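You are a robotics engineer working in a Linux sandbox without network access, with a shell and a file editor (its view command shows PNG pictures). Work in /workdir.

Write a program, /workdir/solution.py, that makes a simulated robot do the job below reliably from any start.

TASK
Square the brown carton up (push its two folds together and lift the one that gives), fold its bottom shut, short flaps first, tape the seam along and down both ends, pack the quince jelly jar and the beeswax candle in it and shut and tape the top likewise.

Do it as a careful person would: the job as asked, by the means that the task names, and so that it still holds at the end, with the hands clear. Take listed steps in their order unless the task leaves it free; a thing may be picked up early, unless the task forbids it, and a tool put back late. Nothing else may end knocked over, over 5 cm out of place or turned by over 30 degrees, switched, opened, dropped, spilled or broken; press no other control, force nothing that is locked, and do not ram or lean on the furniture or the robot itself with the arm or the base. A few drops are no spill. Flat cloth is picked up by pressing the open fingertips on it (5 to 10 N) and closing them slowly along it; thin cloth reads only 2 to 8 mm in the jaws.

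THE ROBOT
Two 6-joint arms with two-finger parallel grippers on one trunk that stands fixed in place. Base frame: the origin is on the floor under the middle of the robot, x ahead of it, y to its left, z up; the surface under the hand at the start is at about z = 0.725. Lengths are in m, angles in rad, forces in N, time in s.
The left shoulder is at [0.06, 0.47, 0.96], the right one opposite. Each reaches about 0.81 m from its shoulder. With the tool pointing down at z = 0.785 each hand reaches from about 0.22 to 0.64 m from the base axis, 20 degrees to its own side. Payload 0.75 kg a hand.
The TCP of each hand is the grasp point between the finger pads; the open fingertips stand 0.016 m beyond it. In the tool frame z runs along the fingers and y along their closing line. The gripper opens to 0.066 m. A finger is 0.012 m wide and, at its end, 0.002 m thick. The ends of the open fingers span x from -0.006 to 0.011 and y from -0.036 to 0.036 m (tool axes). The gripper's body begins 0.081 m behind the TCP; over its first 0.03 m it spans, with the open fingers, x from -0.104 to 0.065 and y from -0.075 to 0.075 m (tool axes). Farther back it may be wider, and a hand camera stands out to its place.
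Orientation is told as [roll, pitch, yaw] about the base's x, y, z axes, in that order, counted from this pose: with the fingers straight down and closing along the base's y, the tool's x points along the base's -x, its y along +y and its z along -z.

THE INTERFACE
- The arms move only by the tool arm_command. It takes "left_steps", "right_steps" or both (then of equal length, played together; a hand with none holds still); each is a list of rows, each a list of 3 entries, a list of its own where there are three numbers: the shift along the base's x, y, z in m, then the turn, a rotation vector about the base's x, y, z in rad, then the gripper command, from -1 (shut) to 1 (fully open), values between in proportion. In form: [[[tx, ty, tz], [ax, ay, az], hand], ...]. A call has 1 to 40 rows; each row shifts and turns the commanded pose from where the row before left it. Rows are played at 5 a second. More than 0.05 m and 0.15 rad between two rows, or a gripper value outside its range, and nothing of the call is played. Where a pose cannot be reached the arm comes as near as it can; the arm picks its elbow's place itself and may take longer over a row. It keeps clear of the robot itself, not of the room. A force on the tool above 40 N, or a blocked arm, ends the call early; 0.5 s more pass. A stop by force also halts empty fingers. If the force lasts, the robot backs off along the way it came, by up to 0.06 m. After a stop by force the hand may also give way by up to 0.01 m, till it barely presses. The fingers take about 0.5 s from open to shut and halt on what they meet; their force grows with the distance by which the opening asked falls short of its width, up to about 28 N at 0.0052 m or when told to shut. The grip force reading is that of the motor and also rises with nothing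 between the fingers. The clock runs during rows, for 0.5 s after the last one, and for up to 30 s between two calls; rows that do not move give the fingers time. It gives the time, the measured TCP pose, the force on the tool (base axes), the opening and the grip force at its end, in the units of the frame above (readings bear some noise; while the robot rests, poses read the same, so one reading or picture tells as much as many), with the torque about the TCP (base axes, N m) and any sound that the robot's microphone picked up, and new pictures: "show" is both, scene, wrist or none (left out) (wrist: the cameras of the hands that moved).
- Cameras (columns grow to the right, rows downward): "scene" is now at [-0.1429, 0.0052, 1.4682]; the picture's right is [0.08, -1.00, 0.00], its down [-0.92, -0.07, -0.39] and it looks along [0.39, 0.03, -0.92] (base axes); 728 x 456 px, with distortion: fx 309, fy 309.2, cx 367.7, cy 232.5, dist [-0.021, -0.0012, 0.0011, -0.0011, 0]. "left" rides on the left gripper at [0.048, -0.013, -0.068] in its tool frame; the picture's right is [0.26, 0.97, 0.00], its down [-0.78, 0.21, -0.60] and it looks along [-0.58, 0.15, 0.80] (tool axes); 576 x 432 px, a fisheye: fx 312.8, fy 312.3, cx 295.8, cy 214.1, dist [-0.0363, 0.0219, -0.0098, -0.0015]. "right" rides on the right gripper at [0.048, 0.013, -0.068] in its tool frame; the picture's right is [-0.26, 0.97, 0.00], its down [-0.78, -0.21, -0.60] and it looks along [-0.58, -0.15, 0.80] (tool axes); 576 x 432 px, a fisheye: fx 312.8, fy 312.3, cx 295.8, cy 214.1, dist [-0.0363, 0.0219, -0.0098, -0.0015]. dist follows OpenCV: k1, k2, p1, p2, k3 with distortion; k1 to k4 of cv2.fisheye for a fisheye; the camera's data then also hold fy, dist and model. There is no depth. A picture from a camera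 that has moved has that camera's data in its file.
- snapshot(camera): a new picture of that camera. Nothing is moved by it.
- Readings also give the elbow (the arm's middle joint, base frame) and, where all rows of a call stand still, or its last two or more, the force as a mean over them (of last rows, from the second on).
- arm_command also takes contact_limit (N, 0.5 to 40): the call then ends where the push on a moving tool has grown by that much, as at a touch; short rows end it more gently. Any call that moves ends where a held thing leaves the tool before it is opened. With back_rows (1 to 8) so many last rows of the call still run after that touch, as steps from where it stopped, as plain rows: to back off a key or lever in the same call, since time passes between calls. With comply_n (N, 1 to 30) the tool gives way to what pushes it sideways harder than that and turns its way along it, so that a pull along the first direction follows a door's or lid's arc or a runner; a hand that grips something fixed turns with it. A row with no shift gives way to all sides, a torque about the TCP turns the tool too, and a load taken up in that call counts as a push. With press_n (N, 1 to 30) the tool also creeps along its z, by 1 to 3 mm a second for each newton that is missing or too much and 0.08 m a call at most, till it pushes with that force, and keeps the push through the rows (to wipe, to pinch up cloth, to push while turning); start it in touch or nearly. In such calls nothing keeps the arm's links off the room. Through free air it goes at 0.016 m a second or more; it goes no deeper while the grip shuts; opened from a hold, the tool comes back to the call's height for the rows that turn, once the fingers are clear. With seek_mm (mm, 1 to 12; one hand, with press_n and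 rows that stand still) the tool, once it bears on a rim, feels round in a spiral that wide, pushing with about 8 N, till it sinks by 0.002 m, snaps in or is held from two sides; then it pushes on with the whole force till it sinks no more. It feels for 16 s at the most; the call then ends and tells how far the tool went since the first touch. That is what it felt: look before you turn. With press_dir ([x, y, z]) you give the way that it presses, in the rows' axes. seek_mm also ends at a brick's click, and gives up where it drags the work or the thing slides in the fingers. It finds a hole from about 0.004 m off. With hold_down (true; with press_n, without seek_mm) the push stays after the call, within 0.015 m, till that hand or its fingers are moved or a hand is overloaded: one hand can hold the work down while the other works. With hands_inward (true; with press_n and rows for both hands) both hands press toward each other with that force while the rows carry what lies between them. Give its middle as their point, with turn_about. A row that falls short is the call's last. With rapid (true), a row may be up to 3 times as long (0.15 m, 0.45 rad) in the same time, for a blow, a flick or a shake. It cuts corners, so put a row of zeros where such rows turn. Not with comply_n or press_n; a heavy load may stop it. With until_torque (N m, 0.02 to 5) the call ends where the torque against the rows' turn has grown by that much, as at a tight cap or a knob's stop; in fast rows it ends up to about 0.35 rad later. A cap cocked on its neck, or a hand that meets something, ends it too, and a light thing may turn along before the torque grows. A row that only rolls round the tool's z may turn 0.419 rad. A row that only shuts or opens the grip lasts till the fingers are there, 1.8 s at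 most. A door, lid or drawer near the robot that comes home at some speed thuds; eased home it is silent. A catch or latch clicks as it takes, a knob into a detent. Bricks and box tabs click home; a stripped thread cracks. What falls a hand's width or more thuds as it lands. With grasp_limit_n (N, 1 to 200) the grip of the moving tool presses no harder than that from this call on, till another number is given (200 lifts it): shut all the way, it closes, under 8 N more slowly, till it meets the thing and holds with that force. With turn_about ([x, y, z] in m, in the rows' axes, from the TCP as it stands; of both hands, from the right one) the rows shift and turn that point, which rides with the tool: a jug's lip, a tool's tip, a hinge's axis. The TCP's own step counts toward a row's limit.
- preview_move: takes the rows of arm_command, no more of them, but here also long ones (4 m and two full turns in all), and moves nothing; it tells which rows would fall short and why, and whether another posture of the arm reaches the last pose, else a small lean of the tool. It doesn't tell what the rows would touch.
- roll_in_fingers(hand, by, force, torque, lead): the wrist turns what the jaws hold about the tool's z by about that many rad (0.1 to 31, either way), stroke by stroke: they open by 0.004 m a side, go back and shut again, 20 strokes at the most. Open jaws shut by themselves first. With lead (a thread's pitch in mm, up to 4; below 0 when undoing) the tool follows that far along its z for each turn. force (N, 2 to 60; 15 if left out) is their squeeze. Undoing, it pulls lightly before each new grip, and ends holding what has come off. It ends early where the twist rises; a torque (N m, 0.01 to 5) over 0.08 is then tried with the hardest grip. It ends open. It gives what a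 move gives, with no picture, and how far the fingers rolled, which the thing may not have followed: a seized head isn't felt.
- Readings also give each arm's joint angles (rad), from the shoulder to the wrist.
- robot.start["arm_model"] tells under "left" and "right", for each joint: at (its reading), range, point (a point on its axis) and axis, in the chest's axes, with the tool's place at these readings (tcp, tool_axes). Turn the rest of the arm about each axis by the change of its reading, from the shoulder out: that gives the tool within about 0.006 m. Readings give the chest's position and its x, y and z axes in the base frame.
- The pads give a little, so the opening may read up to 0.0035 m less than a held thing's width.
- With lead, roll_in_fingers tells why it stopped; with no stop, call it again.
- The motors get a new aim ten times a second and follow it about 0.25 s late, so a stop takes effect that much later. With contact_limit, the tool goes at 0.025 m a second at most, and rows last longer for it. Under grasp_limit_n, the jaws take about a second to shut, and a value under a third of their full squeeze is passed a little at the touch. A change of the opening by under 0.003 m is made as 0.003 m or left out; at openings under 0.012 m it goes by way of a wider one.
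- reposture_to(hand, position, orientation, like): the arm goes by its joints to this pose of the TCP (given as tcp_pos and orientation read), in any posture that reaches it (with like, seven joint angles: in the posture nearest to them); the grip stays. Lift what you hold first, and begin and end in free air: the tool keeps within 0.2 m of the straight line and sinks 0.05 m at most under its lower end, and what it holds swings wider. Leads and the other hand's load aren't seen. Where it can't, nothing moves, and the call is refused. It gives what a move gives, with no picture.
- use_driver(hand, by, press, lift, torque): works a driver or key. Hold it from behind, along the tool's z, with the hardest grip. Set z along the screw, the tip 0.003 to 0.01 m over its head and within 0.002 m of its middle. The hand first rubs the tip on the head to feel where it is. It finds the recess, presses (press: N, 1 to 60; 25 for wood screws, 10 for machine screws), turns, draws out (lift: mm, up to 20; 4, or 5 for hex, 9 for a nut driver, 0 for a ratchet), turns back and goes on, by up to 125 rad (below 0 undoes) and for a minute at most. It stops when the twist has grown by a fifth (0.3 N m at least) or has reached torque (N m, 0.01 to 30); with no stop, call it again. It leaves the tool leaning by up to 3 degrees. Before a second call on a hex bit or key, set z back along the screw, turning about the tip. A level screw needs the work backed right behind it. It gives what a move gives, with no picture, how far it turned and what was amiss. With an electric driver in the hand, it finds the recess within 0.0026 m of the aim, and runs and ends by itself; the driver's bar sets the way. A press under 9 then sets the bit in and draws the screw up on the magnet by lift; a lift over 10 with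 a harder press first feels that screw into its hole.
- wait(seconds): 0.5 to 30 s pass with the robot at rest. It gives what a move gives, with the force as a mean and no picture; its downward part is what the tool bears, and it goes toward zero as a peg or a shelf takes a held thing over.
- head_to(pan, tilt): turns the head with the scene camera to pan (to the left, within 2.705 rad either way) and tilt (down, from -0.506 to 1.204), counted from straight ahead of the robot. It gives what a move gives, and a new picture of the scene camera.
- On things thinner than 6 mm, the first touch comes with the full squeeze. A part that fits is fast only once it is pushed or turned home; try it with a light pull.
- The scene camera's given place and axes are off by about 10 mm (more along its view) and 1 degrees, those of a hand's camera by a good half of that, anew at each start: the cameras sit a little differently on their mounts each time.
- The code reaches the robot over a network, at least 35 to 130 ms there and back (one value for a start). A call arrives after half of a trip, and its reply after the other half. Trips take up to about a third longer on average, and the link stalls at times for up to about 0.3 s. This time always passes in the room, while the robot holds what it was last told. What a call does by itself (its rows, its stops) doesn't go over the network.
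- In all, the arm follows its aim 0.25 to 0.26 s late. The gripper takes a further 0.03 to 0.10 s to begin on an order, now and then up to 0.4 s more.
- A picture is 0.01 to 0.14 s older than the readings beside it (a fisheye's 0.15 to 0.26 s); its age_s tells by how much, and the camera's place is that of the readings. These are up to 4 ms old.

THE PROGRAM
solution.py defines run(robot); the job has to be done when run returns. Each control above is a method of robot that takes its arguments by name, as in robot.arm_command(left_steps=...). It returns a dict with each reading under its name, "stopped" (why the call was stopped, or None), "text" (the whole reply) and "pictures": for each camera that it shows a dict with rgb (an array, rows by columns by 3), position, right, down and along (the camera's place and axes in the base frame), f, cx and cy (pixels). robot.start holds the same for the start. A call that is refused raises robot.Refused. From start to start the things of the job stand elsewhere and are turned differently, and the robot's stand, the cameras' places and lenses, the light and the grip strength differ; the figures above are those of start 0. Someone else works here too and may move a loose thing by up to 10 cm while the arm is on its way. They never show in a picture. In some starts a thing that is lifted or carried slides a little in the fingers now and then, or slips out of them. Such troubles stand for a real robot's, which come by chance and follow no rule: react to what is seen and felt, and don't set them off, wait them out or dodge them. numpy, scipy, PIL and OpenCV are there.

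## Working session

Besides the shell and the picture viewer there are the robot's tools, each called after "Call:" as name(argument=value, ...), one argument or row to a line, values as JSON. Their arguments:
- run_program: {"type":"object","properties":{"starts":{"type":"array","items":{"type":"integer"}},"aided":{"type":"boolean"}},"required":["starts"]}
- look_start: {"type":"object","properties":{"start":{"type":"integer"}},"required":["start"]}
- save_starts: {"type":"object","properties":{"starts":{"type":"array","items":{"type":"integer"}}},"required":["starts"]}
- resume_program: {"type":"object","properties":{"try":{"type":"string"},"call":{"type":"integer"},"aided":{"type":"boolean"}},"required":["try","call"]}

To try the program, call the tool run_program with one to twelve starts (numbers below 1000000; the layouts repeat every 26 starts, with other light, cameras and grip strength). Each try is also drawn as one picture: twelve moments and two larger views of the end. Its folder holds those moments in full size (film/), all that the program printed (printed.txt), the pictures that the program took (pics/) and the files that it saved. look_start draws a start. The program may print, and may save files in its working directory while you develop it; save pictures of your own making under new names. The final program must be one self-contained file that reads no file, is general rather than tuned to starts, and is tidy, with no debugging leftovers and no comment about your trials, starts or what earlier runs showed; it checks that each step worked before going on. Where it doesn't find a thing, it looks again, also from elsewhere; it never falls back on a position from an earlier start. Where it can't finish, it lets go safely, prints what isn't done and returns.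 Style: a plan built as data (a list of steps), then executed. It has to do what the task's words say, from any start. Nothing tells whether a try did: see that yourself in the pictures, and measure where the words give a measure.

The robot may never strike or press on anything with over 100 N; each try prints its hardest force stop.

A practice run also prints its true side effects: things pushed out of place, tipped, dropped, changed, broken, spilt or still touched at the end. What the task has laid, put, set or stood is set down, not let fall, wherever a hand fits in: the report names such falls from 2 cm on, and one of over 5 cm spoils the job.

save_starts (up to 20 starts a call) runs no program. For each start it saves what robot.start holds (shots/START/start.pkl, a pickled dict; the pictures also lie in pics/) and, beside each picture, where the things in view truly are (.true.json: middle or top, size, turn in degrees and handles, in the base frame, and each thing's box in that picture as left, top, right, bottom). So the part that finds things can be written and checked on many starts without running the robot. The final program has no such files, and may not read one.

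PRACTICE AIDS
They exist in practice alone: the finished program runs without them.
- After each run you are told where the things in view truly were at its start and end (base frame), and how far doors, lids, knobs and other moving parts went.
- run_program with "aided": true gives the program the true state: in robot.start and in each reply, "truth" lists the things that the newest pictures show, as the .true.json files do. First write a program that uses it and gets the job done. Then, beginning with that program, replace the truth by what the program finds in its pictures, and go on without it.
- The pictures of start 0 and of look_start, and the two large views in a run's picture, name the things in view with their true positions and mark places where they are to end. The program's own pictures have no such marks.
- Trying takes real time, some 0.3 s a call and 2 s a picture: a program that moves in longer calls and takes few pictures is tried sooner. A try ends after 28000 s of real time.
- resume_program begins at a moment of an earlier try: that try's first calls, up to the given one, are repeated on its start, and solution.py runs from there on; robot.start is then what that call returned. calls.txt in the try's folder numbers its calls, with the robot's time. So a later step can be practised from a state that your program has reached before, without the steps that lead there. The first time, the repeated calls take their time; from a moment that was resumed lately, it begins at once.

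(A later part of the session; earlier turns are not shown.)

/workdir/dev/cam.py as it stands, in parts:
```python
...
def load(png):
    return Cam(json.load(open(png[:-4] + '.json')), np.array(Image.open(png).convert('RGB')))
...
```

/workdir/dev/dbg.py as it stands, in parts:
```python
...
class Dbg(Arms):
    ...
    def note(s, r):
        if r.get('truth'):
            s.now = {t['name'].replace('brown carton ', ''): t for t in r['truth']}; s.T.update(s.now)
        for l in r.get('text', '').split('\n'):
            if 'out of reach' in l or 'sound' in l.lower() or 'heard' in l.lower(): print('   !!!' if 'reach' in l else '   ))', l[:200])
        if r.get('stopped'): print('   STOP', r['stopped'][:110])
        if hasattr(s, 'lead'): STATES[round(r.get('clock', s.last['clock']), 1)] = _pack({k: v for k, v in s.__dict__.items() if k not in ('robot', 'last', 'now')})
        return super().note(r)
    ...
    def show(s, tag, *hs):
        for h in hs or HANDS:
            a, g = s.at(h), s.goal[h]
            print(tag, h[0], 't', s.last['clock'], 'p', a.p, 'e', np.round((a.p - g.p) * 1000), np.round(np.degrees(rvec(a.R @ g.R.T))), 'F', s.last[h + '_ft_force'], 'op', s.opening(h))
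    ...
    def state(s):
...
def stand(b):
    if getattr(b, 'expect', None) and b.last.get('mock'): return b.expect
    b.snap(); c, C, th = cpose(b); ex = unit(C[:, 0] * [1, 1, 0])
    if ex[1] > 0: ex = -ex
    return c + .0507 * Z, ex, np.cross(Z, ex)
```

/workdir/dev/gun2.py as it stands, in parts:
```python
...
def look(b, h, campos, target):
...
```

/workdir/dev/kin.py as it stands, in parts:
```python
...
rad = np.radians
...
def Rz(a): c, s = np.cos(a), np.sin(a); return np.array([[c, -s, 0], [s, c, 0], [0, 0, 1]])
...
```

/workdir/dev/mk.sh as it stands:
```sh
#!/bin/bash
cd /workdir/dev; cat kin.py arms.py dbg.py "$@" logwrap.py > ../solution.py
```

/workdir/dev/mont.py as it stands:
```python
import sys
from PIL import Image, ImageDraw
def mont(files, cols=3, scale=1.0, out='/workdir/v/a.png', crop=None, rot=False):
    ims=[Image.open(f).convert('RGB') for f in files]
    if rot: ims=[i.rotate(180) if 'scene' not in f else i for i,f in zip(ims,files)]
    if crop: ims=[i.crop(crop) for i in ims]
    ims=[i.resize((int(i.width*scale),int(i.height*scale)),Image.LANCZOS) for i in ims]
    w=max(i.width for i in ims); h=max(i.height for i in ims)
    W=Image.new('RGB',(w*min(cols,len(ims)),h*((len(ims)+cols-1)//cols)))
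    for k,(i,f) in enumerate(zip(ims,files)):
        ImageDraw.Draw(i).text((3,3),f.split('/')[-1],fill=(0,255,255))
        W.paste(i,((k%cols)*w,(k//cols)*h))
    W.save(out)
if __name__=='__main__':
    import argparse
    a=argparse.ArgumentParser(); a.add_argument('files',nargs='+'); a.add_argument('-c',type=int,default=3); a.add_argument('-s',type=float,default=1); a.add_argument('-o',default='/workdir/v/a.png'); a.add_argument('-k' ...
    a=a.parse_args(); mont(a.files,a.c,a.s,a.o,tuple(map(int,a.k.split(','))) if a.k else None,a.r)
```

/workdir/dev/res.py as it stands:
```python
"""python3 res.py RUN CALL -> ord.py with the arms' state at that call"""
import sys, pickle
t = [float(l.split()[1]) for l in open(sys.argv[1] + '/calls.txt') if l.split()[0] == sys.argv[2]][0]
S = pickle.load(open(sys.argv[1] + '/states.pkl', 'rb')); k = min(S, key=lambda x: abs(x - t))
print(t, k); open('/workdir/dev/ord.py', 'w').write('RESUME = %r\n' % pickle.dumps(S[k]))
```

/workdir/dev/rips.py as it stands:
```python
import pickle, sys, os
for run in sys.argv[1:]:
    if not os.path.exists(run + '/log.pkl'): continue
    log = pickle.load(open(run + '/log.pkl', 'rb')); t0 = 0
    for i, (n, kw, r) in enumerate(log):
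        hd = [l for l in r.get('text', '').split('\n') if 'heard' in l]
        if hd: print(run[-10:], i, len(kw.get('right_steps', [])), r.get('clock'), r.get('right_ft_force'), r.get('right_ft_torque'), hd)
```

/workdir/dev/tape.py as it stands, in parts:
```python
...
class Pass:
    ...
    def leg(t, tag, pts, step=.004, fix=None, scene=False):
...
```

Call:
resume_program(
  try="runs/044_start1",
  call=149,
  aided=true,
)

```text
start 1: the program crashed; ended at 348 s after 73 calls; force stops 0; side effects: gift tape gun is still touched; picture: runs/055_start1/film.png
truly, at the start (base frame, m): brown carton middle [0.388, 0.061, 0.727], turned -83.0 degrees; quince jelly jar middle [0.427, 0.333, 0.763], turned -81.0 degrees; brown carton inside top [0.344, 0.055, 0.793], turned -83.0 degrees; beeswax candle middle [0.338, 0.319, 0.76], turned 9.0 degrees; brown carton back bottom flap middle [0.322, -0.079, 0.735], turned to 0.0 degrees (shut 90.0, open 0.0); brown carton back wall middle [0.405, -0.068, 0.735], turned to 178.0 degrees (shut 90.0, open 0.0); brown carton front bottom flap middle [0.305, 0.05, 0.727], turned to 0.0 degrees (shut 90.0, open 0.0); brown carton left bottom flap middle [0.304, 0.085, 0.733], turned to 0.0 degrees (shut 90.0, open 0.0); brown carton back top flap middle [0.488, -0.057, 0.735], turned to 0.0 degrees (shut 90.0, open 0.0); brown carton left wall middle [0.384, 0.096, 0.733], turned to 2.0 degrees (shut 90.0, open 0.0); brown carton front top flap middle [0.471, 0.072, 0.727], turned to 0.0 degrees (shut 90.0, open 0.0); brown carton left top flap middle [0.463, 0.106, 0.733], turned to 0.0 degrees (shut 90.0, open 0.0); gift tray middle [0.383, 0.326, 0.732], turned -81.0 degrees; green tape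 gun middle [0.35, -0.374, 0.754], turned 2.0 degrees; carton leaflet middle [0.774, -0.034, 0.858], turned -77.0 degrees
truly, at the end (base frame, m): brown carton middle [0.255, 0.099, 0.841], turned -60.0 degrees; quince jelly jar middle [0.431, 0.34, 0.763], turned -85.0 degrees; brown carton inside top [0.313, 0.132, 0.886], turned -60.0 degrees; beeswax candle middle [0.341, 0.331, 0.76], turned 5.0 degrees; brown carton back bottom flap middle [0.351, 0.147, 0.913], turned to 51.6 degrees (shut 90.0, open 0.0); green tape gun middle [0.309, 0.091, 0.976], turned -95.0 degrees; brown carton front bottom flap middle [0.278, 0.112, 0.912], turned to 54.1 degrees (shut 90.0, open 0.0); brown carton left bottom flap middle [0.278, 0.189, 0.882], turned to 101.7 degrees (shut 90.0, open 0.0); brown carton right bottom flap middle [0.35, 0.07, 0.881], turned to 102.1 degrees (shut 90.0, open 0.0); brown carton back wall middle [0.374, 0.16, 0.841], turned to 93.0 degrees (shut 90.0, open 0.0); brown carton left wall middle [0.264, 0.217, 0.841], turned to 87.0 degrees (shut 90.0, open 0.0); brown carton right top flap middle [0.365, 0.041, 0.762], turned to -0.0 degrees (shut 90.0, open 0.0); brown carton front top flap middle [0.255, 0.099, 0.758], turned to 0.3 degrees (shut 90.0, open 0.0); carton leaflet middle [0.774, -0.034, 0.858], turned -77.0 degrees; gift tray middle [0.386, 0.336, 0.732], turned -85.0 degrees
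truly, parts that move: brown carton back bottom flap turns from 90 (shut) to 0 (open) degrees: 0 at the start, 0 to 91.1 on the way, 51.6 at the end; brown carton back wall turns from 90 (shut) to 0 (open) degrees: 178 at the start, 90.7 to 178 on the way, 93 at the end; brown carton front bottom flap turns from 90 (shut) to 0 (open) degrees: 0 at the start, 0 to 91.9 on the way, 54.1 at the end; brown carton left bottom flap turns from 90 (shut) to 0 (open) degrees: 0 at the start, 0 to 113.2 on the way, 101.7 at the end; brown carton back top flap turns from 90 (shut) to 0 (open) degrees: 0 at the start, 0 to 0 on the way, 0 at the end; brown carton left wall turns from 90 (shut) to 0 (open) degrees: 2 at the start, 2 to 89.3 on the way, 87 at the end; brown carton front top flap turns from 90 (shut) to 0 (open) degrees: 0 at the start, 0 to 2 on the way, 0.3 at the end; brown carton left top flap turns from 90 (shut) to 0 (open) degrees: 0 at the start, -0.1 to 3.5 on the way, 3.5 at the end
6  -15 lam 15 tilt -2 | Fs -0.3 Fz -3.9 T -0.18 op 0.0216 
top read   89   8    1 | true   59  10   -3 lam 34 tilt -3 | Fs -2.0 Fz -4.8 T -0.30 op 0.0216 
held l t 312.9 p [ 0.46  -0.031  0.859] e [ -2.   7. -44.] [ 6.  4. -2.] F [-3.2, 2.7, -0.3] op 0.0
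corner read  107   5    6 | true  113  29    9 lam 48 tilt 3 | Fs -3.1 Fz -3.3 T -0.22 op 0.0216 
corner read  113   3   -0 | true  127  44    8 lam 55 tilt 14 | Fs 0.9 Fz -1.4 T -0.03 op 0.0216 
in read   80   2    2 | true  102  20   17 lam 58 tilt 22 | Fs -3.8 Fz -3.1 T -0.09 op 0.0216 
down read   78   1   -7 | true   99  21    9 lam 59 tilt 22 | Fs 0.3 Fz 0.4 T 0.12 op 0.0216 
down read   72   1  -15 | true  100  19   12 lam 63 tilt 27 | Fs -3.4 Fz -0.4 T 0.40 op 0.0216 
down read   64   0  -24 | true  102  16   11 lam 65 tilt 32 | Fs -4.5 Fz 2.0 T 0.69 op 0.022 
down read   61   3  -36 | true  103  12   12 lam 69 tilt 36 | Fs -5.5 Fz 1.2 T 0.66 op 0.0224 
cut read   76   8  -57 | true  103  14   17 lam 70 tilt 36 | Fs -0.3 Fz -2.7 T 0.82 op 0.0236 
cut read   82   8  -75 | true   97  17   13 lam 69 tilt 37 | Fs 8.9 Fz -0.1 T 0.83 op 0.0244 
   STOP stopped in row 7 (right hand): the arm was blocked; the commanded pose is now the measured one
cut read   62  11 -101 | true   87  34   12 lam 70 tilt 43 | Fs -0.4 Fz -0.7 T 0.05 op 0.0248 stopped in row 7 (right hand): the arm was blocked; the commanded pose is now the measured one
away read   99  19  -94 | true  140  46    4 lam 46 tilt 47 | Fs -12.1 Fz -20.4 T 0.49 op 0.0232 
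Traceback (most recent call last):
  File "solution.py", line 481, in run
    try: _run(L)
         ~~~~^^^
  File "solution.py", line 462, in run
    P.leg('away', [(.16, -.06, 30)], .006); P.leg('away', [(.18, .02, 25)], .01)
                                            ~~~~~^^^^^^^^^^^^^^^^^^^^^^^^^^^^^^^
  File "solution.py", line 428, in leg
    b = t.b; why = b.move({'right': [t.way(*p) for p in pts]}, step=step, turn=.06)
                   ~~~~~~^^^^^^^^^^^^^^^^^^^^^^^^^^^^^^^^^^^^^^^^^^^^^^^^^^^^^^^^^^
  File "solution.py", line 167, in move
    q = nearest_joints(h, way, q)
  File "solution.py", line 94, in nearest_joints
    raise Trouble(f'the {hand} hand cannot reach {np.round(way.p, 3)}')
<run_path>.Trouble: the right hand cannot reach [0.248 0.191 1.085]
```

```bash
cd /workdir; head -30 runs/055_start1/printed.txt; ls runs/055_start1/pics/*scene.png; python3 dev/mont.py runs/055_start1/pics/*scene.png -c 3 -s 1.5 -k 230,30,560,300
```

```text
   TRUE wall 89 b[112 106 92 91] t[-0 0 2 ?] ton [0.367, -0.118, 0.841] y-32.0 t90
[ 0.403 -0.062  0.892] [-0.849  0.529 -0.   ]
grip r t 239.8 p [ 0.292 -0.393  0.746] e [-1.  0. -1.] [-0.  0.  0.] F [-0.1, 1.1, 0.5] op 0.022
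   in hand: handle [-0.02  -0.004 -0.031] psi 40.6 d [ 0.749 -0.165  0.642] seen True
   in hand: handle [-0.017 -0.005 -0.029] psi 38.0 d [ 0.78  -0.142  0.61 ] seen True
near read -141   4  -63 | true -138   8  -65 lam -13 tilt 0 | Fs -3.7 Fz -3.7 T -0.00 op 0.0216 
touch read -113   2  -64 | true -121  -1  -67 lam -10 tilt -1 | Fs -5.8 Fz -4.8 T 0.75 op 0.0216 
up read -110   0  -46 | true -120  -1  -50 lam -9 tilt -1 | Fs -4.8 Fz -5.0 T 0.79 op 0.022 
up read -109  -1  -31 | true -121  -1  -35 lam -9 tilt -1 | Fs -4.9 Fz -6.0 T 0.69 op 0.022 
up read -109  -1  -16 | true -121  -1  -21 lam -9 tilt -1 | Fs -3.6 Fz -6.4 T 0.67 op 0.022 
up read -108  -2    1 | true -120  -2   -4 lam -9 tilt -1 | Fs -4.1 Fz -5.7 T 0.60 op 0.022 
   )) heard: rip
edge read -110  13   -8 | true -121  10  -14 lam 2 tilt 0 | Fs -3.7 Fz -3.9 T 0.34 op 0.0216 
   )) heard: rip
top read  -88  20   -7 | true -121  20  -14 lam 13 tilt 0 | Fs -9.8 Fz -3.6 T 1.42 op 0.0232 
   )) heard: rip
   TRUE wall 88 b[102 102 54 52] t[-0 0 1 ?] ton [0.323, 0.008, 0.841] y-42.0 t90
top read   37  13   -5 | true   16   6  -15 lam 15 tilt -2 | Fs -0.3 Fz -3.9 T -0.18 op 0.0216 
top read   89   8    1 | true   59  10   -3 lam 34 tilt -3 | Fs -2.0 Fz -4.8 T -0.30 op 0.0216 
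held l t 312.9 p [ 0.46  -0.031  0.859] e [ -2.   7. -44.] [ 6.  4. -2.] F [-3.2, 2.7, -0.3] op 0.0
corner read  107   5    6 | true  113  29    9 lam 48 tilt 3 | Fs -3.1 Fz -3.3 T -0.22 op 0.0216 
corner read  113   3   -0 | true  127  44    8 lam 55 tilt 14 | Fs 0.9 Fz -1.4 T -0.03 op 0.0216 
in read   80   2    2 | true  102  20   17 lam 58 tilt 22 | Fs -3.8 Fz -3.1 T -0.09 op 0.0216 
down read   78   1   -7 | true   99  21    9 lam 59 tilt 22 | Fs 0.3 Fz 0.4 T 0.12 op 0.0216 
down read   72   1  -15 | true  100  19   12 lam 63 tilt 27 | Fs -3.4 Fz -0.4 T 0.40 op 0.0216 
down read   64   0  -24 | true  102  16   11 lam 65 tilt 32 | Fs -4.5 Fz 2.0 T 0.69 op 0.022 
down read   61   3  -36 | true  103  12   12 lam 69 tilt 36 | Fs -5.5 Fz 1.2 T 0.66 op 0.0224 
cut read   76   8  -57 | true  103  14   17 lam 70 tilt 36 | Fs -0.3 Fz -2.7 T 0.82 op 0.0236 
cut read   82   8  -75 | true   97  17   13 lam 69 tilt 37 | Fs 8.9 Fz -0.1 T 0.83 op 0.0244 
   STOP stopped in row 7 (right hand): the arm was blocked; the commanded pose is now the measured one
runs/055_start1/pics/189_scene.png
runs/055_start1/pics/190_scene.png
runs/055_start1/pics/214_scene.png
runs/055_start1/pics/217_scene.png
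runs/055_start1/pics/228_scene.png
runs/055_start1/pics/231_scene.png
runs/055_start1/pics/234_scene.png
runs/055_start1/pics/241_scene.png
runs/055_start1/pics/249_scene.png
```

View /workdir/v/a.png

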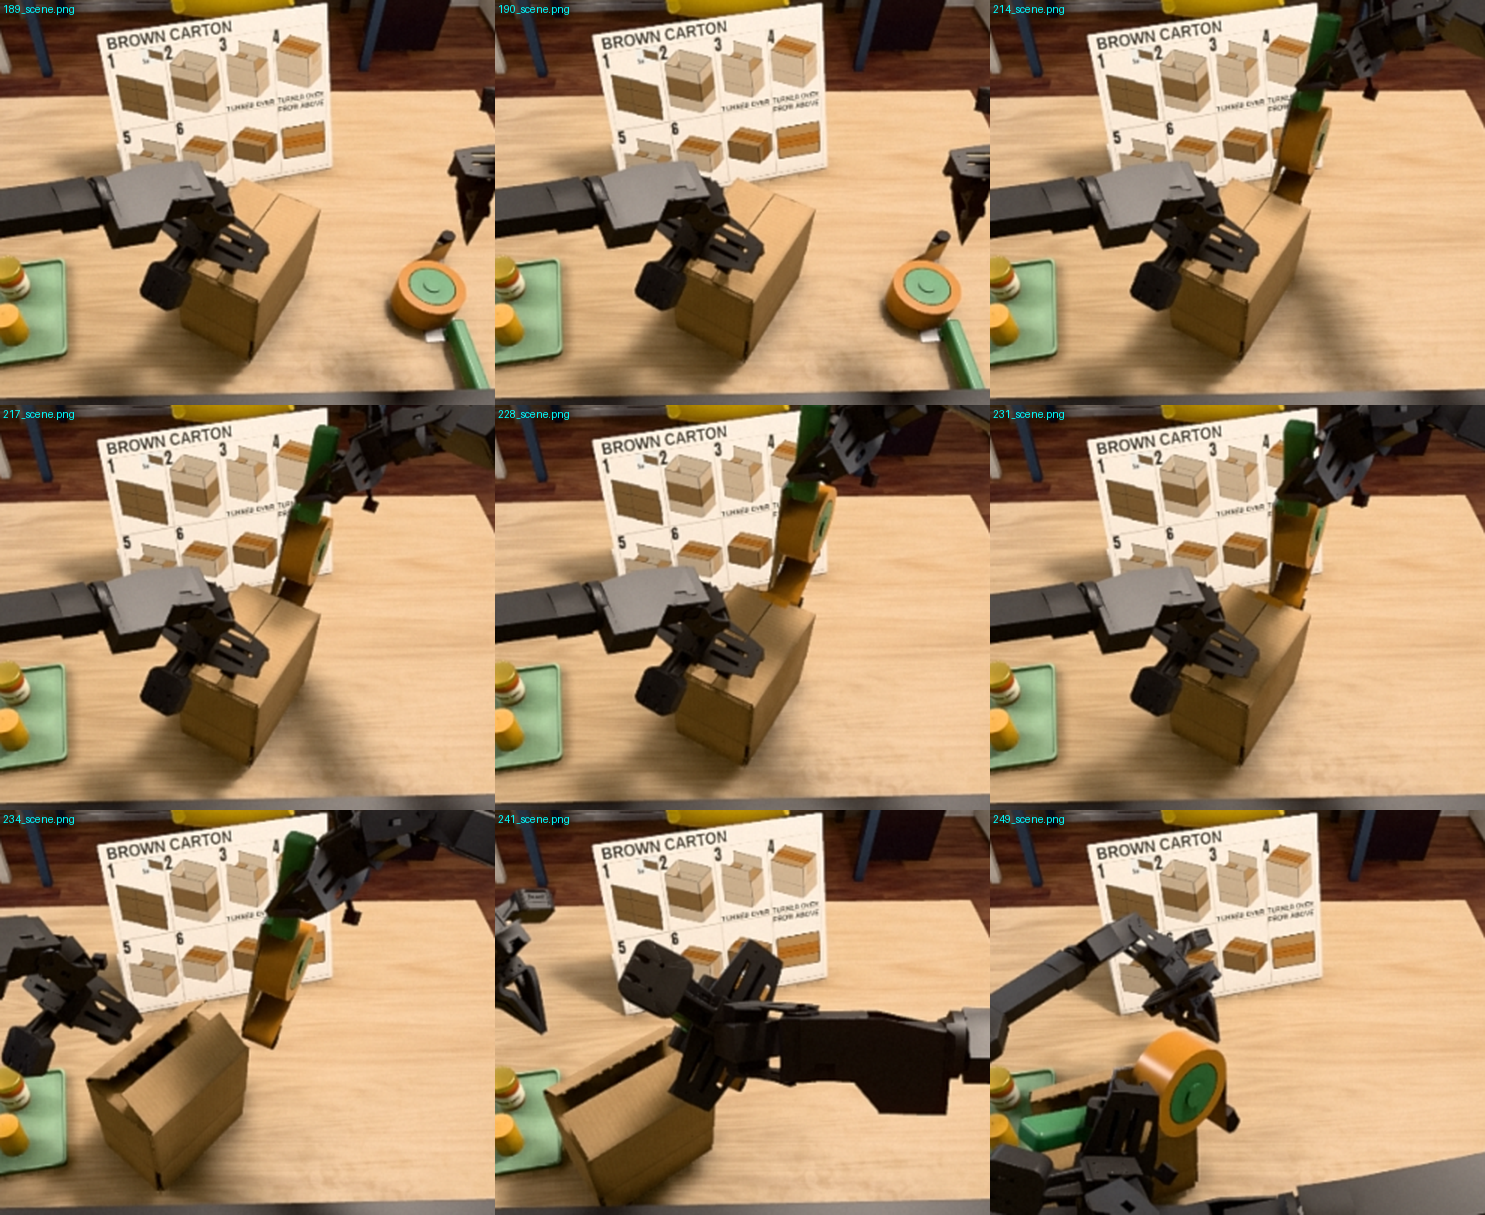

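```bash
cd /workdir/dev; cat cam.py; cat > e43.py <<'E'
def run(robot):
    b = Dbg(robot); b.gun = 1
    b.note(robot.head_to(pan=-.5, tilt=.95)); b.state()
    g = b.T['green tape gun']; A = Rz(rad(g['yaw'])); o = np.array(g['handles'][0]) + A @ [.234, -.034, 0]; print(g)
    for cp, tg in (([-.08, .02, .19], [-.08, .02, 0]), ([-.02, 0.01, .13], [-.02, 0.01, 0]), ([-.06, -.13, .1], [-.06, 0, 0]), ([-.1, .17, .12], [-.05, 0, 0]), ([-.17, .02, .19], [-.17, .02, 0])):
        try: look(b, 'right', o + A @ cp, o + A @ tg); b.show('look', 'right')
        except Exception as e: print('no', cp, e)
E
./mk.sh box.py gun2.py tape.py e43.py; python3 mock.py ../shots/0 | cut -c1-200
```

```text
import numpy as np, cv2, json
from kin import *
from PIL import Image
class Cam:
    def __init__(s, d, rgb=None):
        s.rgb = d.get('rgb') if rgb is None else rgb
        s.p = np.array(d['position'], float)
        R = np.column_stack([d['right'], d['down'], d['along']]); u, _, v = np.linalg.svd(R); s.R = u @ v
        s.f = np.array([d['f'], d['fy']]); s.c = np.array([d['cx'], d['cy']]); s.k = np.array(d['dist'], float); s.fish = d['model'] == 'fisheye'
    def moved(s, dp, dr):
        import copy; c = copy.copy(s); c.p = s.p + dp; c.R = rot(dr) @ s.R; return c
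    def project(s, P):
        q = (np.asarray(P, float) - s.p) @ s.R; k = s.k
        if s.fish:
            r = np.hypot(q[..., 0], q[..., 1]) + 1e-12; t = np.arctan2(r, q[..., 2]); t2 = t * t
            xy = q[..., :2] * (t * (1 + t2 * (k[0] + t2 * (k[1] + t2 * (k[2] + t2 * k[3])))) / r)[..., None]
        else:
            x, y = q[..., 0] / q[..., 2], q[..., 1] / q[..., 2]; r2 = x * x + y * y; g = 1 + r2 * (k[0] + r2 * (k[1] + r2 * k[4]))
            xy = np.stack([x * g + 2 * k[2] * x * y + k[3] * (r2 + 2 * x * x), y * g + k[2] * (r2 + 2 * y * y) + 2 * k[3] * x * y], -1)
        return xy * s.f + s.c
    def rays(s, uv):
        uv = np.asarray(uv, float); K = np.array([[s.f[0], 0, s.c[0]], [0, s.f[1], s.c[1]], [0, 0, 1]])
        xy = (cv2.fisheye.undistortPoints(uv.reshape(-1, 1, 2), K, s.k) if s.fish else cv2.undistortPoints(uv.reshape(-1, 1, 2), K, s.k)).reshape(uv.shape)
        d = np.concatenate([xy, np.ones(xy.shape[:-1] + (1,))], -1) @ s.R.T
        return d / np.linalg.norm(d, axis=-1, keepdims=True)
    def on_plane(s, uv, z):
        d = s.rays(uv); return s.p + d * ((z - s.p[2]) / d[..., 2])[..., None]
def load(png):
    return Cam(json.load(open(png[:-4] + '.json')), np.array(Image.open(png).convert('RGB')))
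def draw(cam, segs, scale=2, img=None, col=(0, 0, 255)):
    if img is None: img = cv2.resize(cam.rgb, None, fx=scale, fy=scale, interpolation=cv2.INTER_CUBIC)
    for a, b in segs:
        P = np.linspace(a, b, 12)
        if (((P - cam.p) @ cam.R)[:, 2] < 0.005).any(): continue
        uv = (cam.project(P) + .5) * scale - .5
        cv2.polylines(img, [np.round(uv * 8).astype(np.int32)], False, col, 1, cv2.LINE_AA, 3)
    return img
   TRUE wall 2 b[0 ? 0 0] t[0 ? 0 0] ton [0.354, 0.005, 0.727] y-75.0 t0 gun [0.383, -0.346, 0.754] y7.0 t0
{'name': 'green tape gun', 'centre': [0.383, -0.346, 0.754], 'size': [0.307, 0.125, 0.058], 'yaw': 7.0, 'tilt': 0, 'foot_top_z': [0.725, 0.783], 'handles': [[0.293, -0.374, 0.754]], 'box': [12, 115, 1
look r t 3.9 p [ 0.442 -0.369  0.854] e [-4. -0. -5.] [0. 1. 0.] F [0.2, 0.3, -1.3] op 0.066
look r t 5.2 p [ 0.507 -0.373  0.796] e [-0. -1. -4.] [-0.  1. -0.] F [0.2, 0.3, -1.3] op 0.066
look r t 8.1 p [ 0.472 -0.449  0.797] e [-4.  1. -5.] [1. 1. 0.] F [0.2, 0.3, -1.3] op 0.066
look r t 12.8 p [ 0.436 -0.287  0.824] e [-0.  0. -3.] [-1. -0. -0.] F [0.2, 0.3, -1.3] op 0.066
look r t 15.7 p [ 0.357 -0.381  0.862] e [-1.  0.  2.] [ 0. -0.  0.] F [0.2, 0.3, -1.3] op 0.066
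```

Call:
run_program(
  starts=[0],
  aided=true,
)

```text
start 0: the program ran to its end; ended at 18 s after 11 calls; force stops 0; side effects: none; picture: runs/056_start0/film.png
truly, at the start (base frame, m): brown carton middle [0.354, 0.005, 0.727], turned -75.0 degrees; quince jelly jar middle [0.427, 0.326, 0.763], turned -84.0 degrees; brown carton inside top [0.311, -0.007, 0.793], turned -75.0 degrees; beeswax candle middle [0.337, 0.317, 0.76], turned 6.0 degrees; brown carton left bottom flap middle [0.268, 0.018, 0.733], turned to 0.0 degrees (shut 90.0, open 0.0); brown carton front bottom flap middle [0.273, -0.017, 0.727], turned to 0.0 degrees (shut 90.0, open 0.0); brown carton left wall middle [0.345, 0.039, 0.733], turned to 2.0 degrees (shut 90.0, open 0.0); brown carton back bottom flap middle [0.306, -0.142, 0.735], turned to 0.0 degrees (shut 90.0, open 0.0); brown carton left top flap middle [0.423, 0.059, 0.733], turned to 0.0 degrees (shut 90.0, open 0.0); brown carton back wall middle [0.387, -0.121, 0.735], turned to 178.0 degrees (shut 90.0, open 0.0); brown carton front top flap middle [0.435, 0.026, 0.727], turned to 0.0 degrees (shut 90.0, open 0.0); gift tray middle [0.382, 0.321, 0.732], turned -84.0 degrees; brown carton back top flap middle [0.468, -0.1, 0.735], turned to 0.0 degrees (shut 90.0, open 0.0); green tape gun middle [0.383, -0.346, 0.754], turned 7.0 degrees
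truly, at the end (base frame, m): brown carton middle [0.354, 0.005, 0.727], turned -75.0 degrees; quince jelly jar middle [0.427, 0.326, 0.763], turned -84.0 degrees; brown carton inside top [0.311, -0.007, 0.793], turned -75.0 degrees; beeswax candle middle [0.337, 0.317, 0.76], turned 6.0 degrees; green tape gun middle [0.383, -0.346, 0.754], turned 7.0 degrees; brown carton right wall middle [0.396, -0.155, 0.729], turned to 2.0 degrees (shut 90.0, open 0.0); brown carton back bottom flap middle [0.306, -0.142, 0.735], turned to 0.0 degrees (shut 90.0, open 0.0); brown carton back wall middle [0.387, -0.121, 0.735], turned to 178.0 degrees (shut 90.0, open 0.0); brown carton right top flap middle [0.473, -0.135, 0.729], turned to -0.0 degrees (shut 90.0, open 0.0); gift tray middle [0.382, 0.321, 0.732], turned -84.0 degrees; brown carton back top flap middle [0.468, -0.1, 0.735], turned to 0.0 degrees (shut 90.0, open 0.0); brown carton left top flap middle [0.423, 0.059, 0.733], turned to 0.0 degrees (shut 90.0, open 0.0); brown carton left wall middle [0.345, 0.039, 0.733], turned to 2.0 degrees (shut 90.0, open 0.0); brown carton front bottom flap middle [0.273, -0.017, 0.727], turned to 0.0 degrees (shut 90.0, open 0.0); brown carton front top flap middle [0.435, 0.026, 0.727], turned to 0.0 degrees (shut 90.0, open 0.0); brown carton left bottom flap middle [0.268, 0.018, 0.733], turned to 0.0 degrees (shut 90.0, open 0.0)
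truly, parts that move: brown carton left bottom flap turns from 90 (shut) to 0 (open) degrees: 0 at the start, 0 to 0 on the way, 0 at the end; brown carton front bottom flap turns from 90 (shut) to 0 (open) degrees: 0 at the start, 0 to 0 on the way, 0 at the end; brown carton left wall turns from 90 (shut) to 0 (open) degrees: 2 at the start, 2 to 2 on the way, 2 at the end; brown carton back bottom flap turns from 90 (shut) to 0 (open) degrees: 0 at the start, 0 to 0 on the way, 0 at the end; brown carton left top flap turns from 90 (shut) to 0 (open) degrees: 0 at the start, 0 to 0 on the way, 0 at the end; brown carton back wall turns from 90 (shut) to 0 (open) degrees: 178 at the start, 178 to 178 on the way, 178 at the end; brown carton front top flap turns from 90 (shut) to 0 (open) degrees: 0 at the start, 0 to 0 on the way, 0 at the end; brown carton back top flap turns from 90 (shut) to 0 (open) degrees: 0 at the start, 0 to 0 on the way, 0 at the end
   TRUE wall 2 b[0 ? 0 0] t[0 ? 0 0] ton [0.354, 0.005, 0.727] y-75.0 t0 gun [0.383, -0.346, 0.754] y7.0 t0
{'name': 'green tape gun', 'centre': [0.383, -0.346, 0.754], 'size': [0.307, 0.125, 0.058], 'yaw': 7.0, 'tilt': 0, 'foot_top_z': [0.725, 0.783], 'handles': [[0.293, -0.374, 0.754]]}
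look r t 5.5 p [ 0.444 -0.368  0.861] e [-2.  1.  1.] [ 0.  0. -1.] F [-0.4, -1.0, 1.3] op 0.0659
look r t 7.0 p [ 0.504 -0.372  0.801] e [-3. -0.  1.] [ 1.  1. -1.] F [-3.9, 0.3, 0.3] op 0.0659
look r t 10.0 p [ 0.472 -0.45   0.802] e [-5.  0.  0.] [ 1.  2. -1.] F [0.4, -0.3, 1.0] op 0.0659
look r t 14.9 p [ 0.432 -0.287  0.828] e [-4.  0.  1.] [ 1.  1. -0.] F [-4.5, -2.2, 1.4] op 0.0659
look r t 17.9 p [ 0.355 -0.381  0.864] e [-3.  0.  5.] [ 1.  1. -1.] F [3.4, 1.4, -1.0] op 0.0659
```

```bash
cd /workdir; ls runs/056_start0/pics; python3 dev/mont.py runs/056_start0/pics/*right.png runs/056_start0/pics/*scene.png -c 3 -s 1
```

```text
000_left.json
000_left.png
000_right.json
000_right.png
000_scene.json
000_scene.png
001_scene.json
001_scene.png
003_right.json
003_right.png
006_right.json
006_right.png
008_right.json
008_right.png
011_right.json
011_right.png
013_right.json
013_right.png
```

View /workdir/v/a.png

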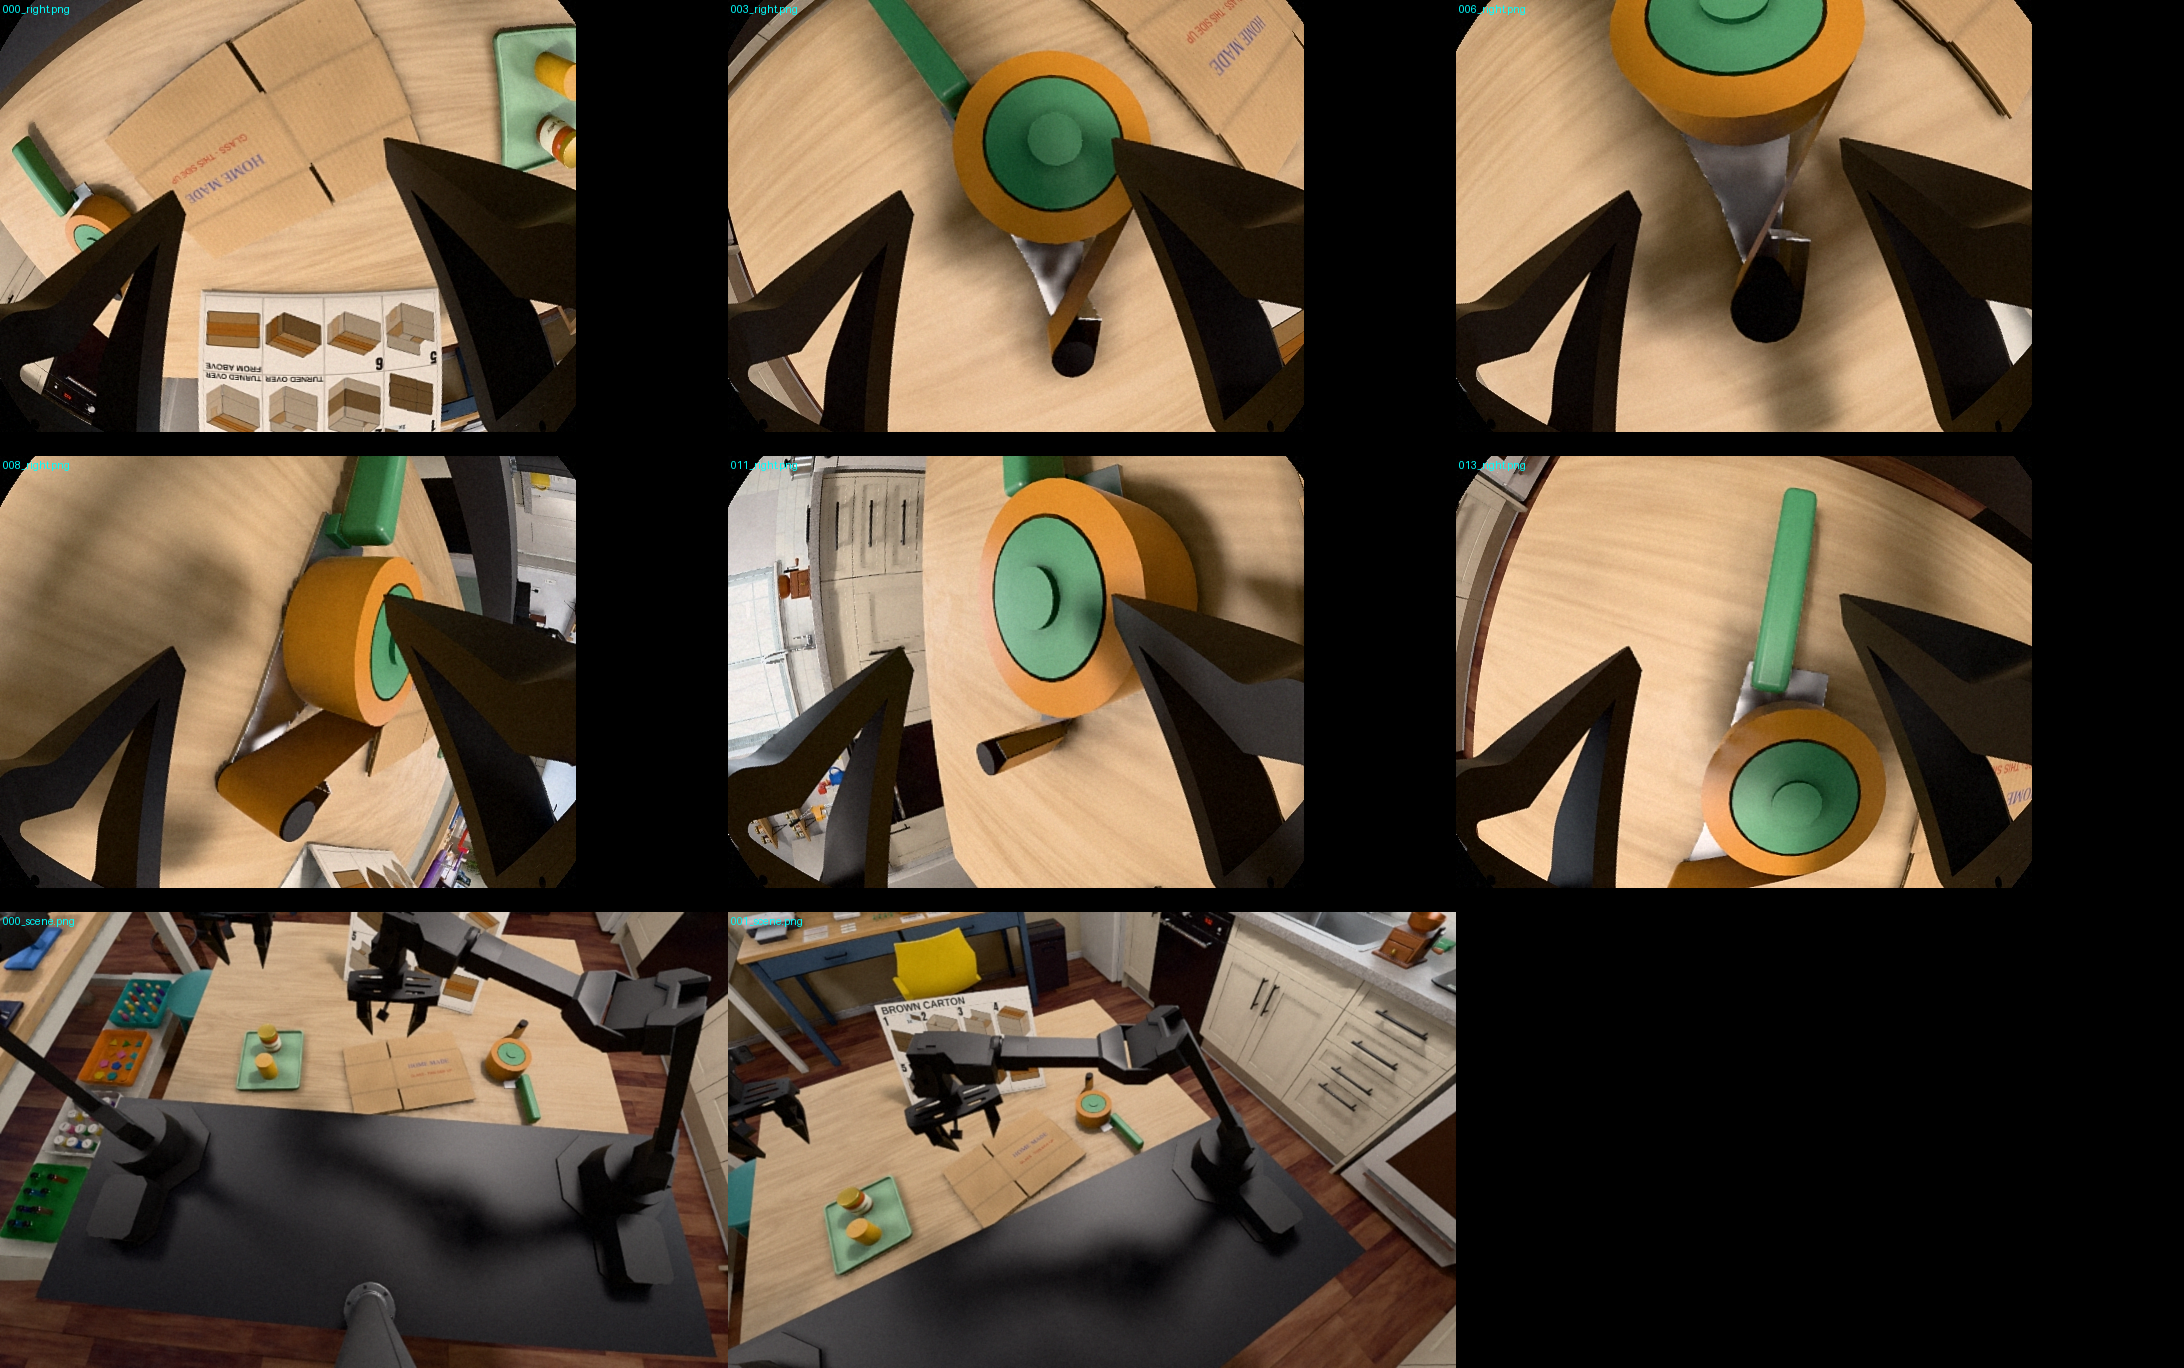

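```bash
cd /workdir/dev; sed -n 150,200p ../runs/055_start1/calls.txt | cut -c1-150; python3 rips.py ../runs/055_start1
```

```text
150 220.4 s snapshot
151 229.0 s arm_command
152 230.0 s arm_command
153 231.6 s arm_command
154 232.4 s arm_command
155 233.8 s arm_command
156 234.6 s arm_command
157 235.4 s arm_command
158 239.8 s arm_command
159 243.6 s arm_command
160 245.2 s arm_command
161 251.2 s arm_command
162 251.2 s snapshot
163 253.8 s arm_command
164 256.0 s arm_command
165 256.9 s arm_command
166 257.7 s arm_command
167 258.5 s arm_command
168 258.6 s snapshot
169 259.6 s arm_command
170 259.7 s snapshot
171 259.8 s snapshot
172 262.4 s arm_command
173 262.5 s snapshot
174 262.6 s snapshot
175 264.4 s arm_command
176 264.5 s snapshot
177 266.1 s arm_command
178 266.2 s snapshot
179 267.9 s arm_command
180 267.9 s snapshot
181 269.6 s arm_command
182 269.6 s snapshot
183 274.9 s arm_command
184 274.9 s snapshot
185 275.0 s snapshot
186 279.1 s arm_command
187 279.1 s snapshot
188 279.2 s snapshot
189 282.7 s arm_command
190 284.5 s arm_command
191 284.6 s snapshot
192 292.6 s arm_command
193 299.0 s arm_command
194 299.1 s snapshot
195 305.5 s arm_command
196 305.6 s snapshot
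197 305.7 s snapshot
198 308.1 s arm_command
199 312.9 s arm_command
200 320.5 s arm_command
055_start1 34 23 274.9 [5.0, 1.1, -3.9] [-0.12, -0.32, 0.02] ['heard: rip']
055_start1 37 17 279.1 [10.6, -1.6, -3.6] [-0.59, -1.3, 0.09] ['heard: rip']
055_start1 40 0 282.7 [4.4, 1.0, -4.2] [-0.09, -0.23, 0.02] ['heard: rip']
```

```bash
cd /workdir/dev; python3 res.py ../runs/055_start1 171; cat > e44.py <<'E'
def run(robot):
    b = Dbg(robot); b.gun = 0
    m, ex, ey = stand(b); s = -ex; side = np.cross(s, Z); P = Pass(b, m, s)
    P.leg('near', [(-.14, -.035, -10)], fix='all')
    for F in (3, 5, 6, 7, 8): P.leg('F%d' % F, [(-.1155, -.035, -10, F, 0)], fix='lat')
    P.leg('back', [(-.14, -.035, -10)]); P.leg('low', [(-.14, -.075, -10)])
    P.leg('touch', [(-.1155, -.075, -10, 7, 0)], fix='lat')
    for z in np.arange(-.065, .0, .01): P.leg('up', [(-.1155, z, -10, 7, 1)], .003)
    P.leg('back', [(-.14, -.005, -10)])
    P.leg('away', [(-.15, .0, -10, 0, 0, .08)], .01)
    b.note(robot.head_to(pan=0, tilt=.95))
E
./mk.sh box.py gun2.py tape.py ord.py e44.py
```

```text
259.8 259.6
```

Call:
resume_program(
  try="runs/055_start1",
  call=171,
  aided=true,
)

```text
start 1: the program ran to its end; ended at 290 s after 38 calls; force stops 0; side effects: gift carton back bottom is still touched; gift carton front bottom is still touched; gift tape gun is still touched; picture: runs/057_start1/film.png
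truly, at the start (base frame, m): brown carton middle [0.388, 0.061, 0.727], turned -83.0 degrees; quince jelly jar middle [0.427, 0.333, 0.763], turned -81.0 degrees; brown carton inside top [0.344, 0.055, 0.793], turned -83.0 degrees; beeswax candle middle [0.338, 0.319, 0.76], turned 9.0 degrees; brown carton back bottom flap middle [0.322, -0.079, 0.735], turned to 0.0 degrees (shut 90.0, open 0.0); brown carton back wall middle [0.405, -0.068, 0.735], turned to 178.0 degrees (shut 90.0, open 0.0); brown carton front bottom flap middle [0.305, 0.05, 0.727], turned to 0.0 degrees (shut 90.0, open 0.0); brown carton left bottom flap middle [0.304, 0.085, 0.733], turned to 0.0 degrees (shut 90.0, open 0.0); brown carton back top flap middle [0.488, -0.057, 0.735], turned to 0.0 degrees (shut 90.0, open 0.0); brown carton left wall middle [0.384, 0.096, 0.733], turned to 2.0 degrees (shut 90.0, open 0.0); brown carton front top flap middle [0.471, 0.072, 0.727], turned to 0.0 degrees (shut 90.0, open 0.0); brown carton left top flap middle [0.463, 0.106, 0.733], turned to 0.0 degrees (shut 90.0, open 0.0); gift tray middle [0.383, 0.326, 0.732], turned -81.0 degrees; green tape gun middle [0.35, -0.374, 0.754], turned 2.0 degrees; carton leaflet middle [0.774, -0.034, 0.858], turned -77.0 degrees
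truly, at the end (base frame, m): brown carton middle [0.37, -0.108, 0.841], turned -34.0 degrees; quince jelly jar middle [0.427, 0.333, 0.763], turned -81.0 degrees; brown carton inside top [0.407, -0.053, 0.886], turned -34.0 degrees; beeswax candle middle [0.338, 0.319, 0.76], turned 9.0 degrees; brown carton left bottom flap middle [0.352, -0.016, 0.881], turned to 103.0 degrees (shut 90.0, open 0.0); brown carton left wall middle [0.326, 0.003, 0.841], turned to 87.2 degrees (shut 90.0, open 0.0); brown carton front bottom flap middle [0.388, -0.081, 0.892], turned to 90.8 degrees (shut 90.0, open 0.0); brown carton back bottom flap middle [0.431, -0.028, 0.892], turned to 89.4 degrees (shut 90.0, open 0.0); green tape gun middle [0.555, -0.25, 1.021], turned 146.0 degrees; brown carton back wall middle [0.45, -0.001, 0.841], turned to 92.8 degrees (shut 90.0, open 0.0); brown carton right bottom flap middle [0.468, -0.092, 0.881], turned to 102.3 degrees (shut 90.0, open 0.0); brown carton left top flap middle [0.326, 0.003, 0.761], turned to -0.1 degrees (shut 90.0, open 0.0); brown carton front top flap middle [0.37, -0.107, 0.758], turned to 1.9 degrees (shut 90.0, open 0.0); brown carton back top flap middle [0.45, -0.001, 0.758], turned to 0.8 degrees (shut 90.0, open 0.0); brown carton right wall middle [0.494, -0.112, 0.841], turned to 87.2 degrees (shut 90.0, open 0.0); brown carton right top flap middle [0.494, -0.112, 0.762], turned to -0.0 degrees (shut 90.0, open 0.0)
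truly, parts that move: brown carton back bottom flap turns from 90 (shut) to 0 (open) degrees: 0 at the start, 0 to 90.7 on the way, 89.4 at the end; brown carton back wall turns from 90 (shut) to 0 (open) degrees: 178 at the start, 45 to 178 on the way, 92.8 at the end; brown carton front bottom flap turns from 90 (shut) to 0 (open) degrees: 0 at the start, 0 to 90.8 on the way, 90.8 at the end; brown carton left bottom flap turns from 90 (shut) to 0 (open) degrees: 0 at the start, -4 to 172 on the way, 103 at the end; brown carton back top flap turns from 90 (shut) to 0 (open) degrees: 0 at the start, -0.5 to 5 on the way, 0.8 at the end; brown carton left wall turns from 90 (shut) to 0 (open) degrees: 2 at the start, 2 to 135 on the way, 87.2 at the end; brown carton front top flap turns from 90 (shut) to 0 (open) degrees: 0 at the start, -1.3 to 2.7 on the way, 1.9 at the end; brown carton left top flap turns from 90 (shut) to 0 (open) degrees: 0 at the start, -0.1 to 0 on the way, -0.1 at the end
   TRUE wall 87 b[103 102 91 89] t[-0 ? 2 1] ton [0.37, -0.108, 0.841] y-34.0 t90
near read -140   4  -40 | true -137   9  -40 lam -13 tilt 0 | Fs -0.1 Fz -5.3 T -0.00 op 0.0216 
F3 read -115   4  -40 | true -121   1  -43 lam -11 tilt -0 | Fs -5.5 Fz -4.7 T 0.42 op 0.0216 
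F5 read -108   2  -39 | true -121   4  -45 lam -9 tilt -0 | Fs -6.2 Fz -3.0 T 0.58 op 0.0216 
   )) heard: rip
F6 read -104   1  -34 | true -122  -2  -41 lam -8 tilt -1 | Fs -1.5 Fz -5.4 T 0.68 op 0.022 
F7 read -102  -1  -40 | true -121  -0  -48 lam -8 tilt -1 | Fs -7.2 Fz -3.0 T 0.87 op 0.022 
F8 read -102  -1  -37 | true -121  -2  -44 lam -8 tilt -1 | Fs -4.4 Fz -6.5 T 0.89 op 0.022 
back read -139   1  -31 | true -157   2  -39 lam -7 tilt -2 | Fs 2.2 Fz -4.5 T -0.05 op 0.022 
   )) heard: snap
low read -141   4  -72 | true -159   2  -79 lam -7 tilt -2 | Fs 0.4 Fz -2.9 T -0.04 op 0.022 
touch read -103   1  -79 | true -120   0  -85 lam -9 tilt -1 | Fs -6.4 Fz -5.1 T 0.89 op 0.022 
up read -102   1  -68 | true -122   1  -76 lam -8 tilt -1 | Fs -5.4 Fz -6.3 T 0.86 op 0.022 
up read -102  -0  -58 | true -121   0  -65 lam -8 tilt -1 | Fs -5.7 Fz -7.0 T 0.89 op 0.022 
up read -102  -0  -48 | true -123   2  -56 lam -7 tilt -1 | Fs -5.6 Fz -6.9 T 0.77 op 0.022 
   )) heard: rip
up read -102   0  -36 | true -123   2  -44 lam -7 tilt -1 | Fs -5.5 Fz -6.4 T 0.87 op 0.022 
   )) heard: rip
up read -102  -0  -27 | true -120   1  -34 lam -8 tilt -1 | Fs -4.5 Fz -6.5 T 0.85 op 0.022 
up read -101  -2  -16 | true -121   2  -24 lam -8 tilt -0 | Fs -4.3 Fz -6.3 T 0.78 op 0.022 
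   )) heard: rip
up read -101  -2   -5 | true -123   1  -14 lam -7 tilt -1 | Fs -5.2 Fz -6.4 T 0.86 op 0.022 
back read -139   1    0 | true -157   3   -7 lam -7 tilt -2 | Fs 2.4 Fz -5.4 T -0.06 op 0.022 
   )) heard: snap
away read -149  81    0 | true -167  82   -7 lam -7 tilt -2 | Fs -3.3 Fz -3.6 T -0.01 op 0.022
```

```bash
cd /workdir/dev; python3 - <<'E'
import pickle
L=pickle.load(open('../runs/057_start1/log.pkl','rb'))
for n,kw,r in L:
    if 'heard' in r.get('text',''): print({k:v for k,v in r.items() if k not in('truth','pictures')}); break
E
```

```text
{'stopped': None, 'text': "clock: 265.3\nleft_tcp_pos: [0.3405, -0.0272, 0.909]\nleft_orientation: [-0.011, 0.415, 2.552]\nleft_ft_force: [-2.7, 0.4, 25.5]\nleft_ft_torque: [-0.19, 0.16, -0.02]\nleft_opening: 0.0328\nleft_grasp_force: 0.1\nleft_joint angles: [1.134, 0.579, 0.0, 1.286, -0.274, 0.939, -2.471]\nleft_elbow: [0.1501, 0.2761, 1.179]\nright_tcp_pos: [0.5638, -0.1353, 1.0518]\nright_orientation: [0.291, -0.871, 0.765]\nright_ft_force: [-0.6, -3.5, -5.4]\nright_ft_torque: [-0.34, -0.59, 0.01]\nright_opening: 0.022\nright_grasp_force: 32.5\nright_joint angles: [0.414, 0.433, 0.0, 1.246, 0.759, 0.86, -0.817]\nright_elbow: [0.225, -0.3982, 1.207]\nright joints allow a turn about the tool's z of: [3.84, -2.269]\nchest position: [-0.0002, -0.0, 0.9598]\nchest axes: [[1.0, 0.0, 0.0002], [0.0, 1.0, 0.0], [-0.0002, 0.0, 1.0]]\nhead pan, tilt: [0.002, 0.948]\nheard: rip", 'clock': 265.3, 'left_tcp_pos': [0.3405, -0.0272, 0.909], 'left_orientation': [-0.011, 0.415, 2.552], 'left_ft_force': [-2.7, 0.4, 25.5], 'left_ft_torque': [-0.19, 0.16, -0.02], 'left_opening': 0.0328, 'left_grasp_force': 0.1, 'left_joint angles': [1.134, 0.579, 0.0, 1.286, -0.274, 0.939, -2.471], 'left_elbow': [0.1501, 0.2761, 1.179], 'right_tcp_pos':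 [0.5638, -0.1353, 1.0518], 'right_orientation': [0.291, -0.871, 0.765], 'right_ft_force': [-0.6, -3.5, -5.4], 'right_ft_torque': [-0.34, -0.59, 0.01], 'right_opening': 0.022, 'right_grasp_force': 32.5, 'right_joint angles': [0.414, 0.433, 0.0, 1.246, 0.759, 0.86, -0.817], 'right_elbow': [0.225, -0.3982, 1.207], "right joints allow a turn about the tool's z of": [3.84, -2.269], 'chest position': [-0.0002, -0.0, 0.9598], 'chest axes': [[1.0, 0.0, 0.0002], [0.0, 1.0, 0.0], [-0.0002, 0.0, 1.0]], 'head pan, tilt': [0.002, 0.948], 'heard': 'rip'}
```

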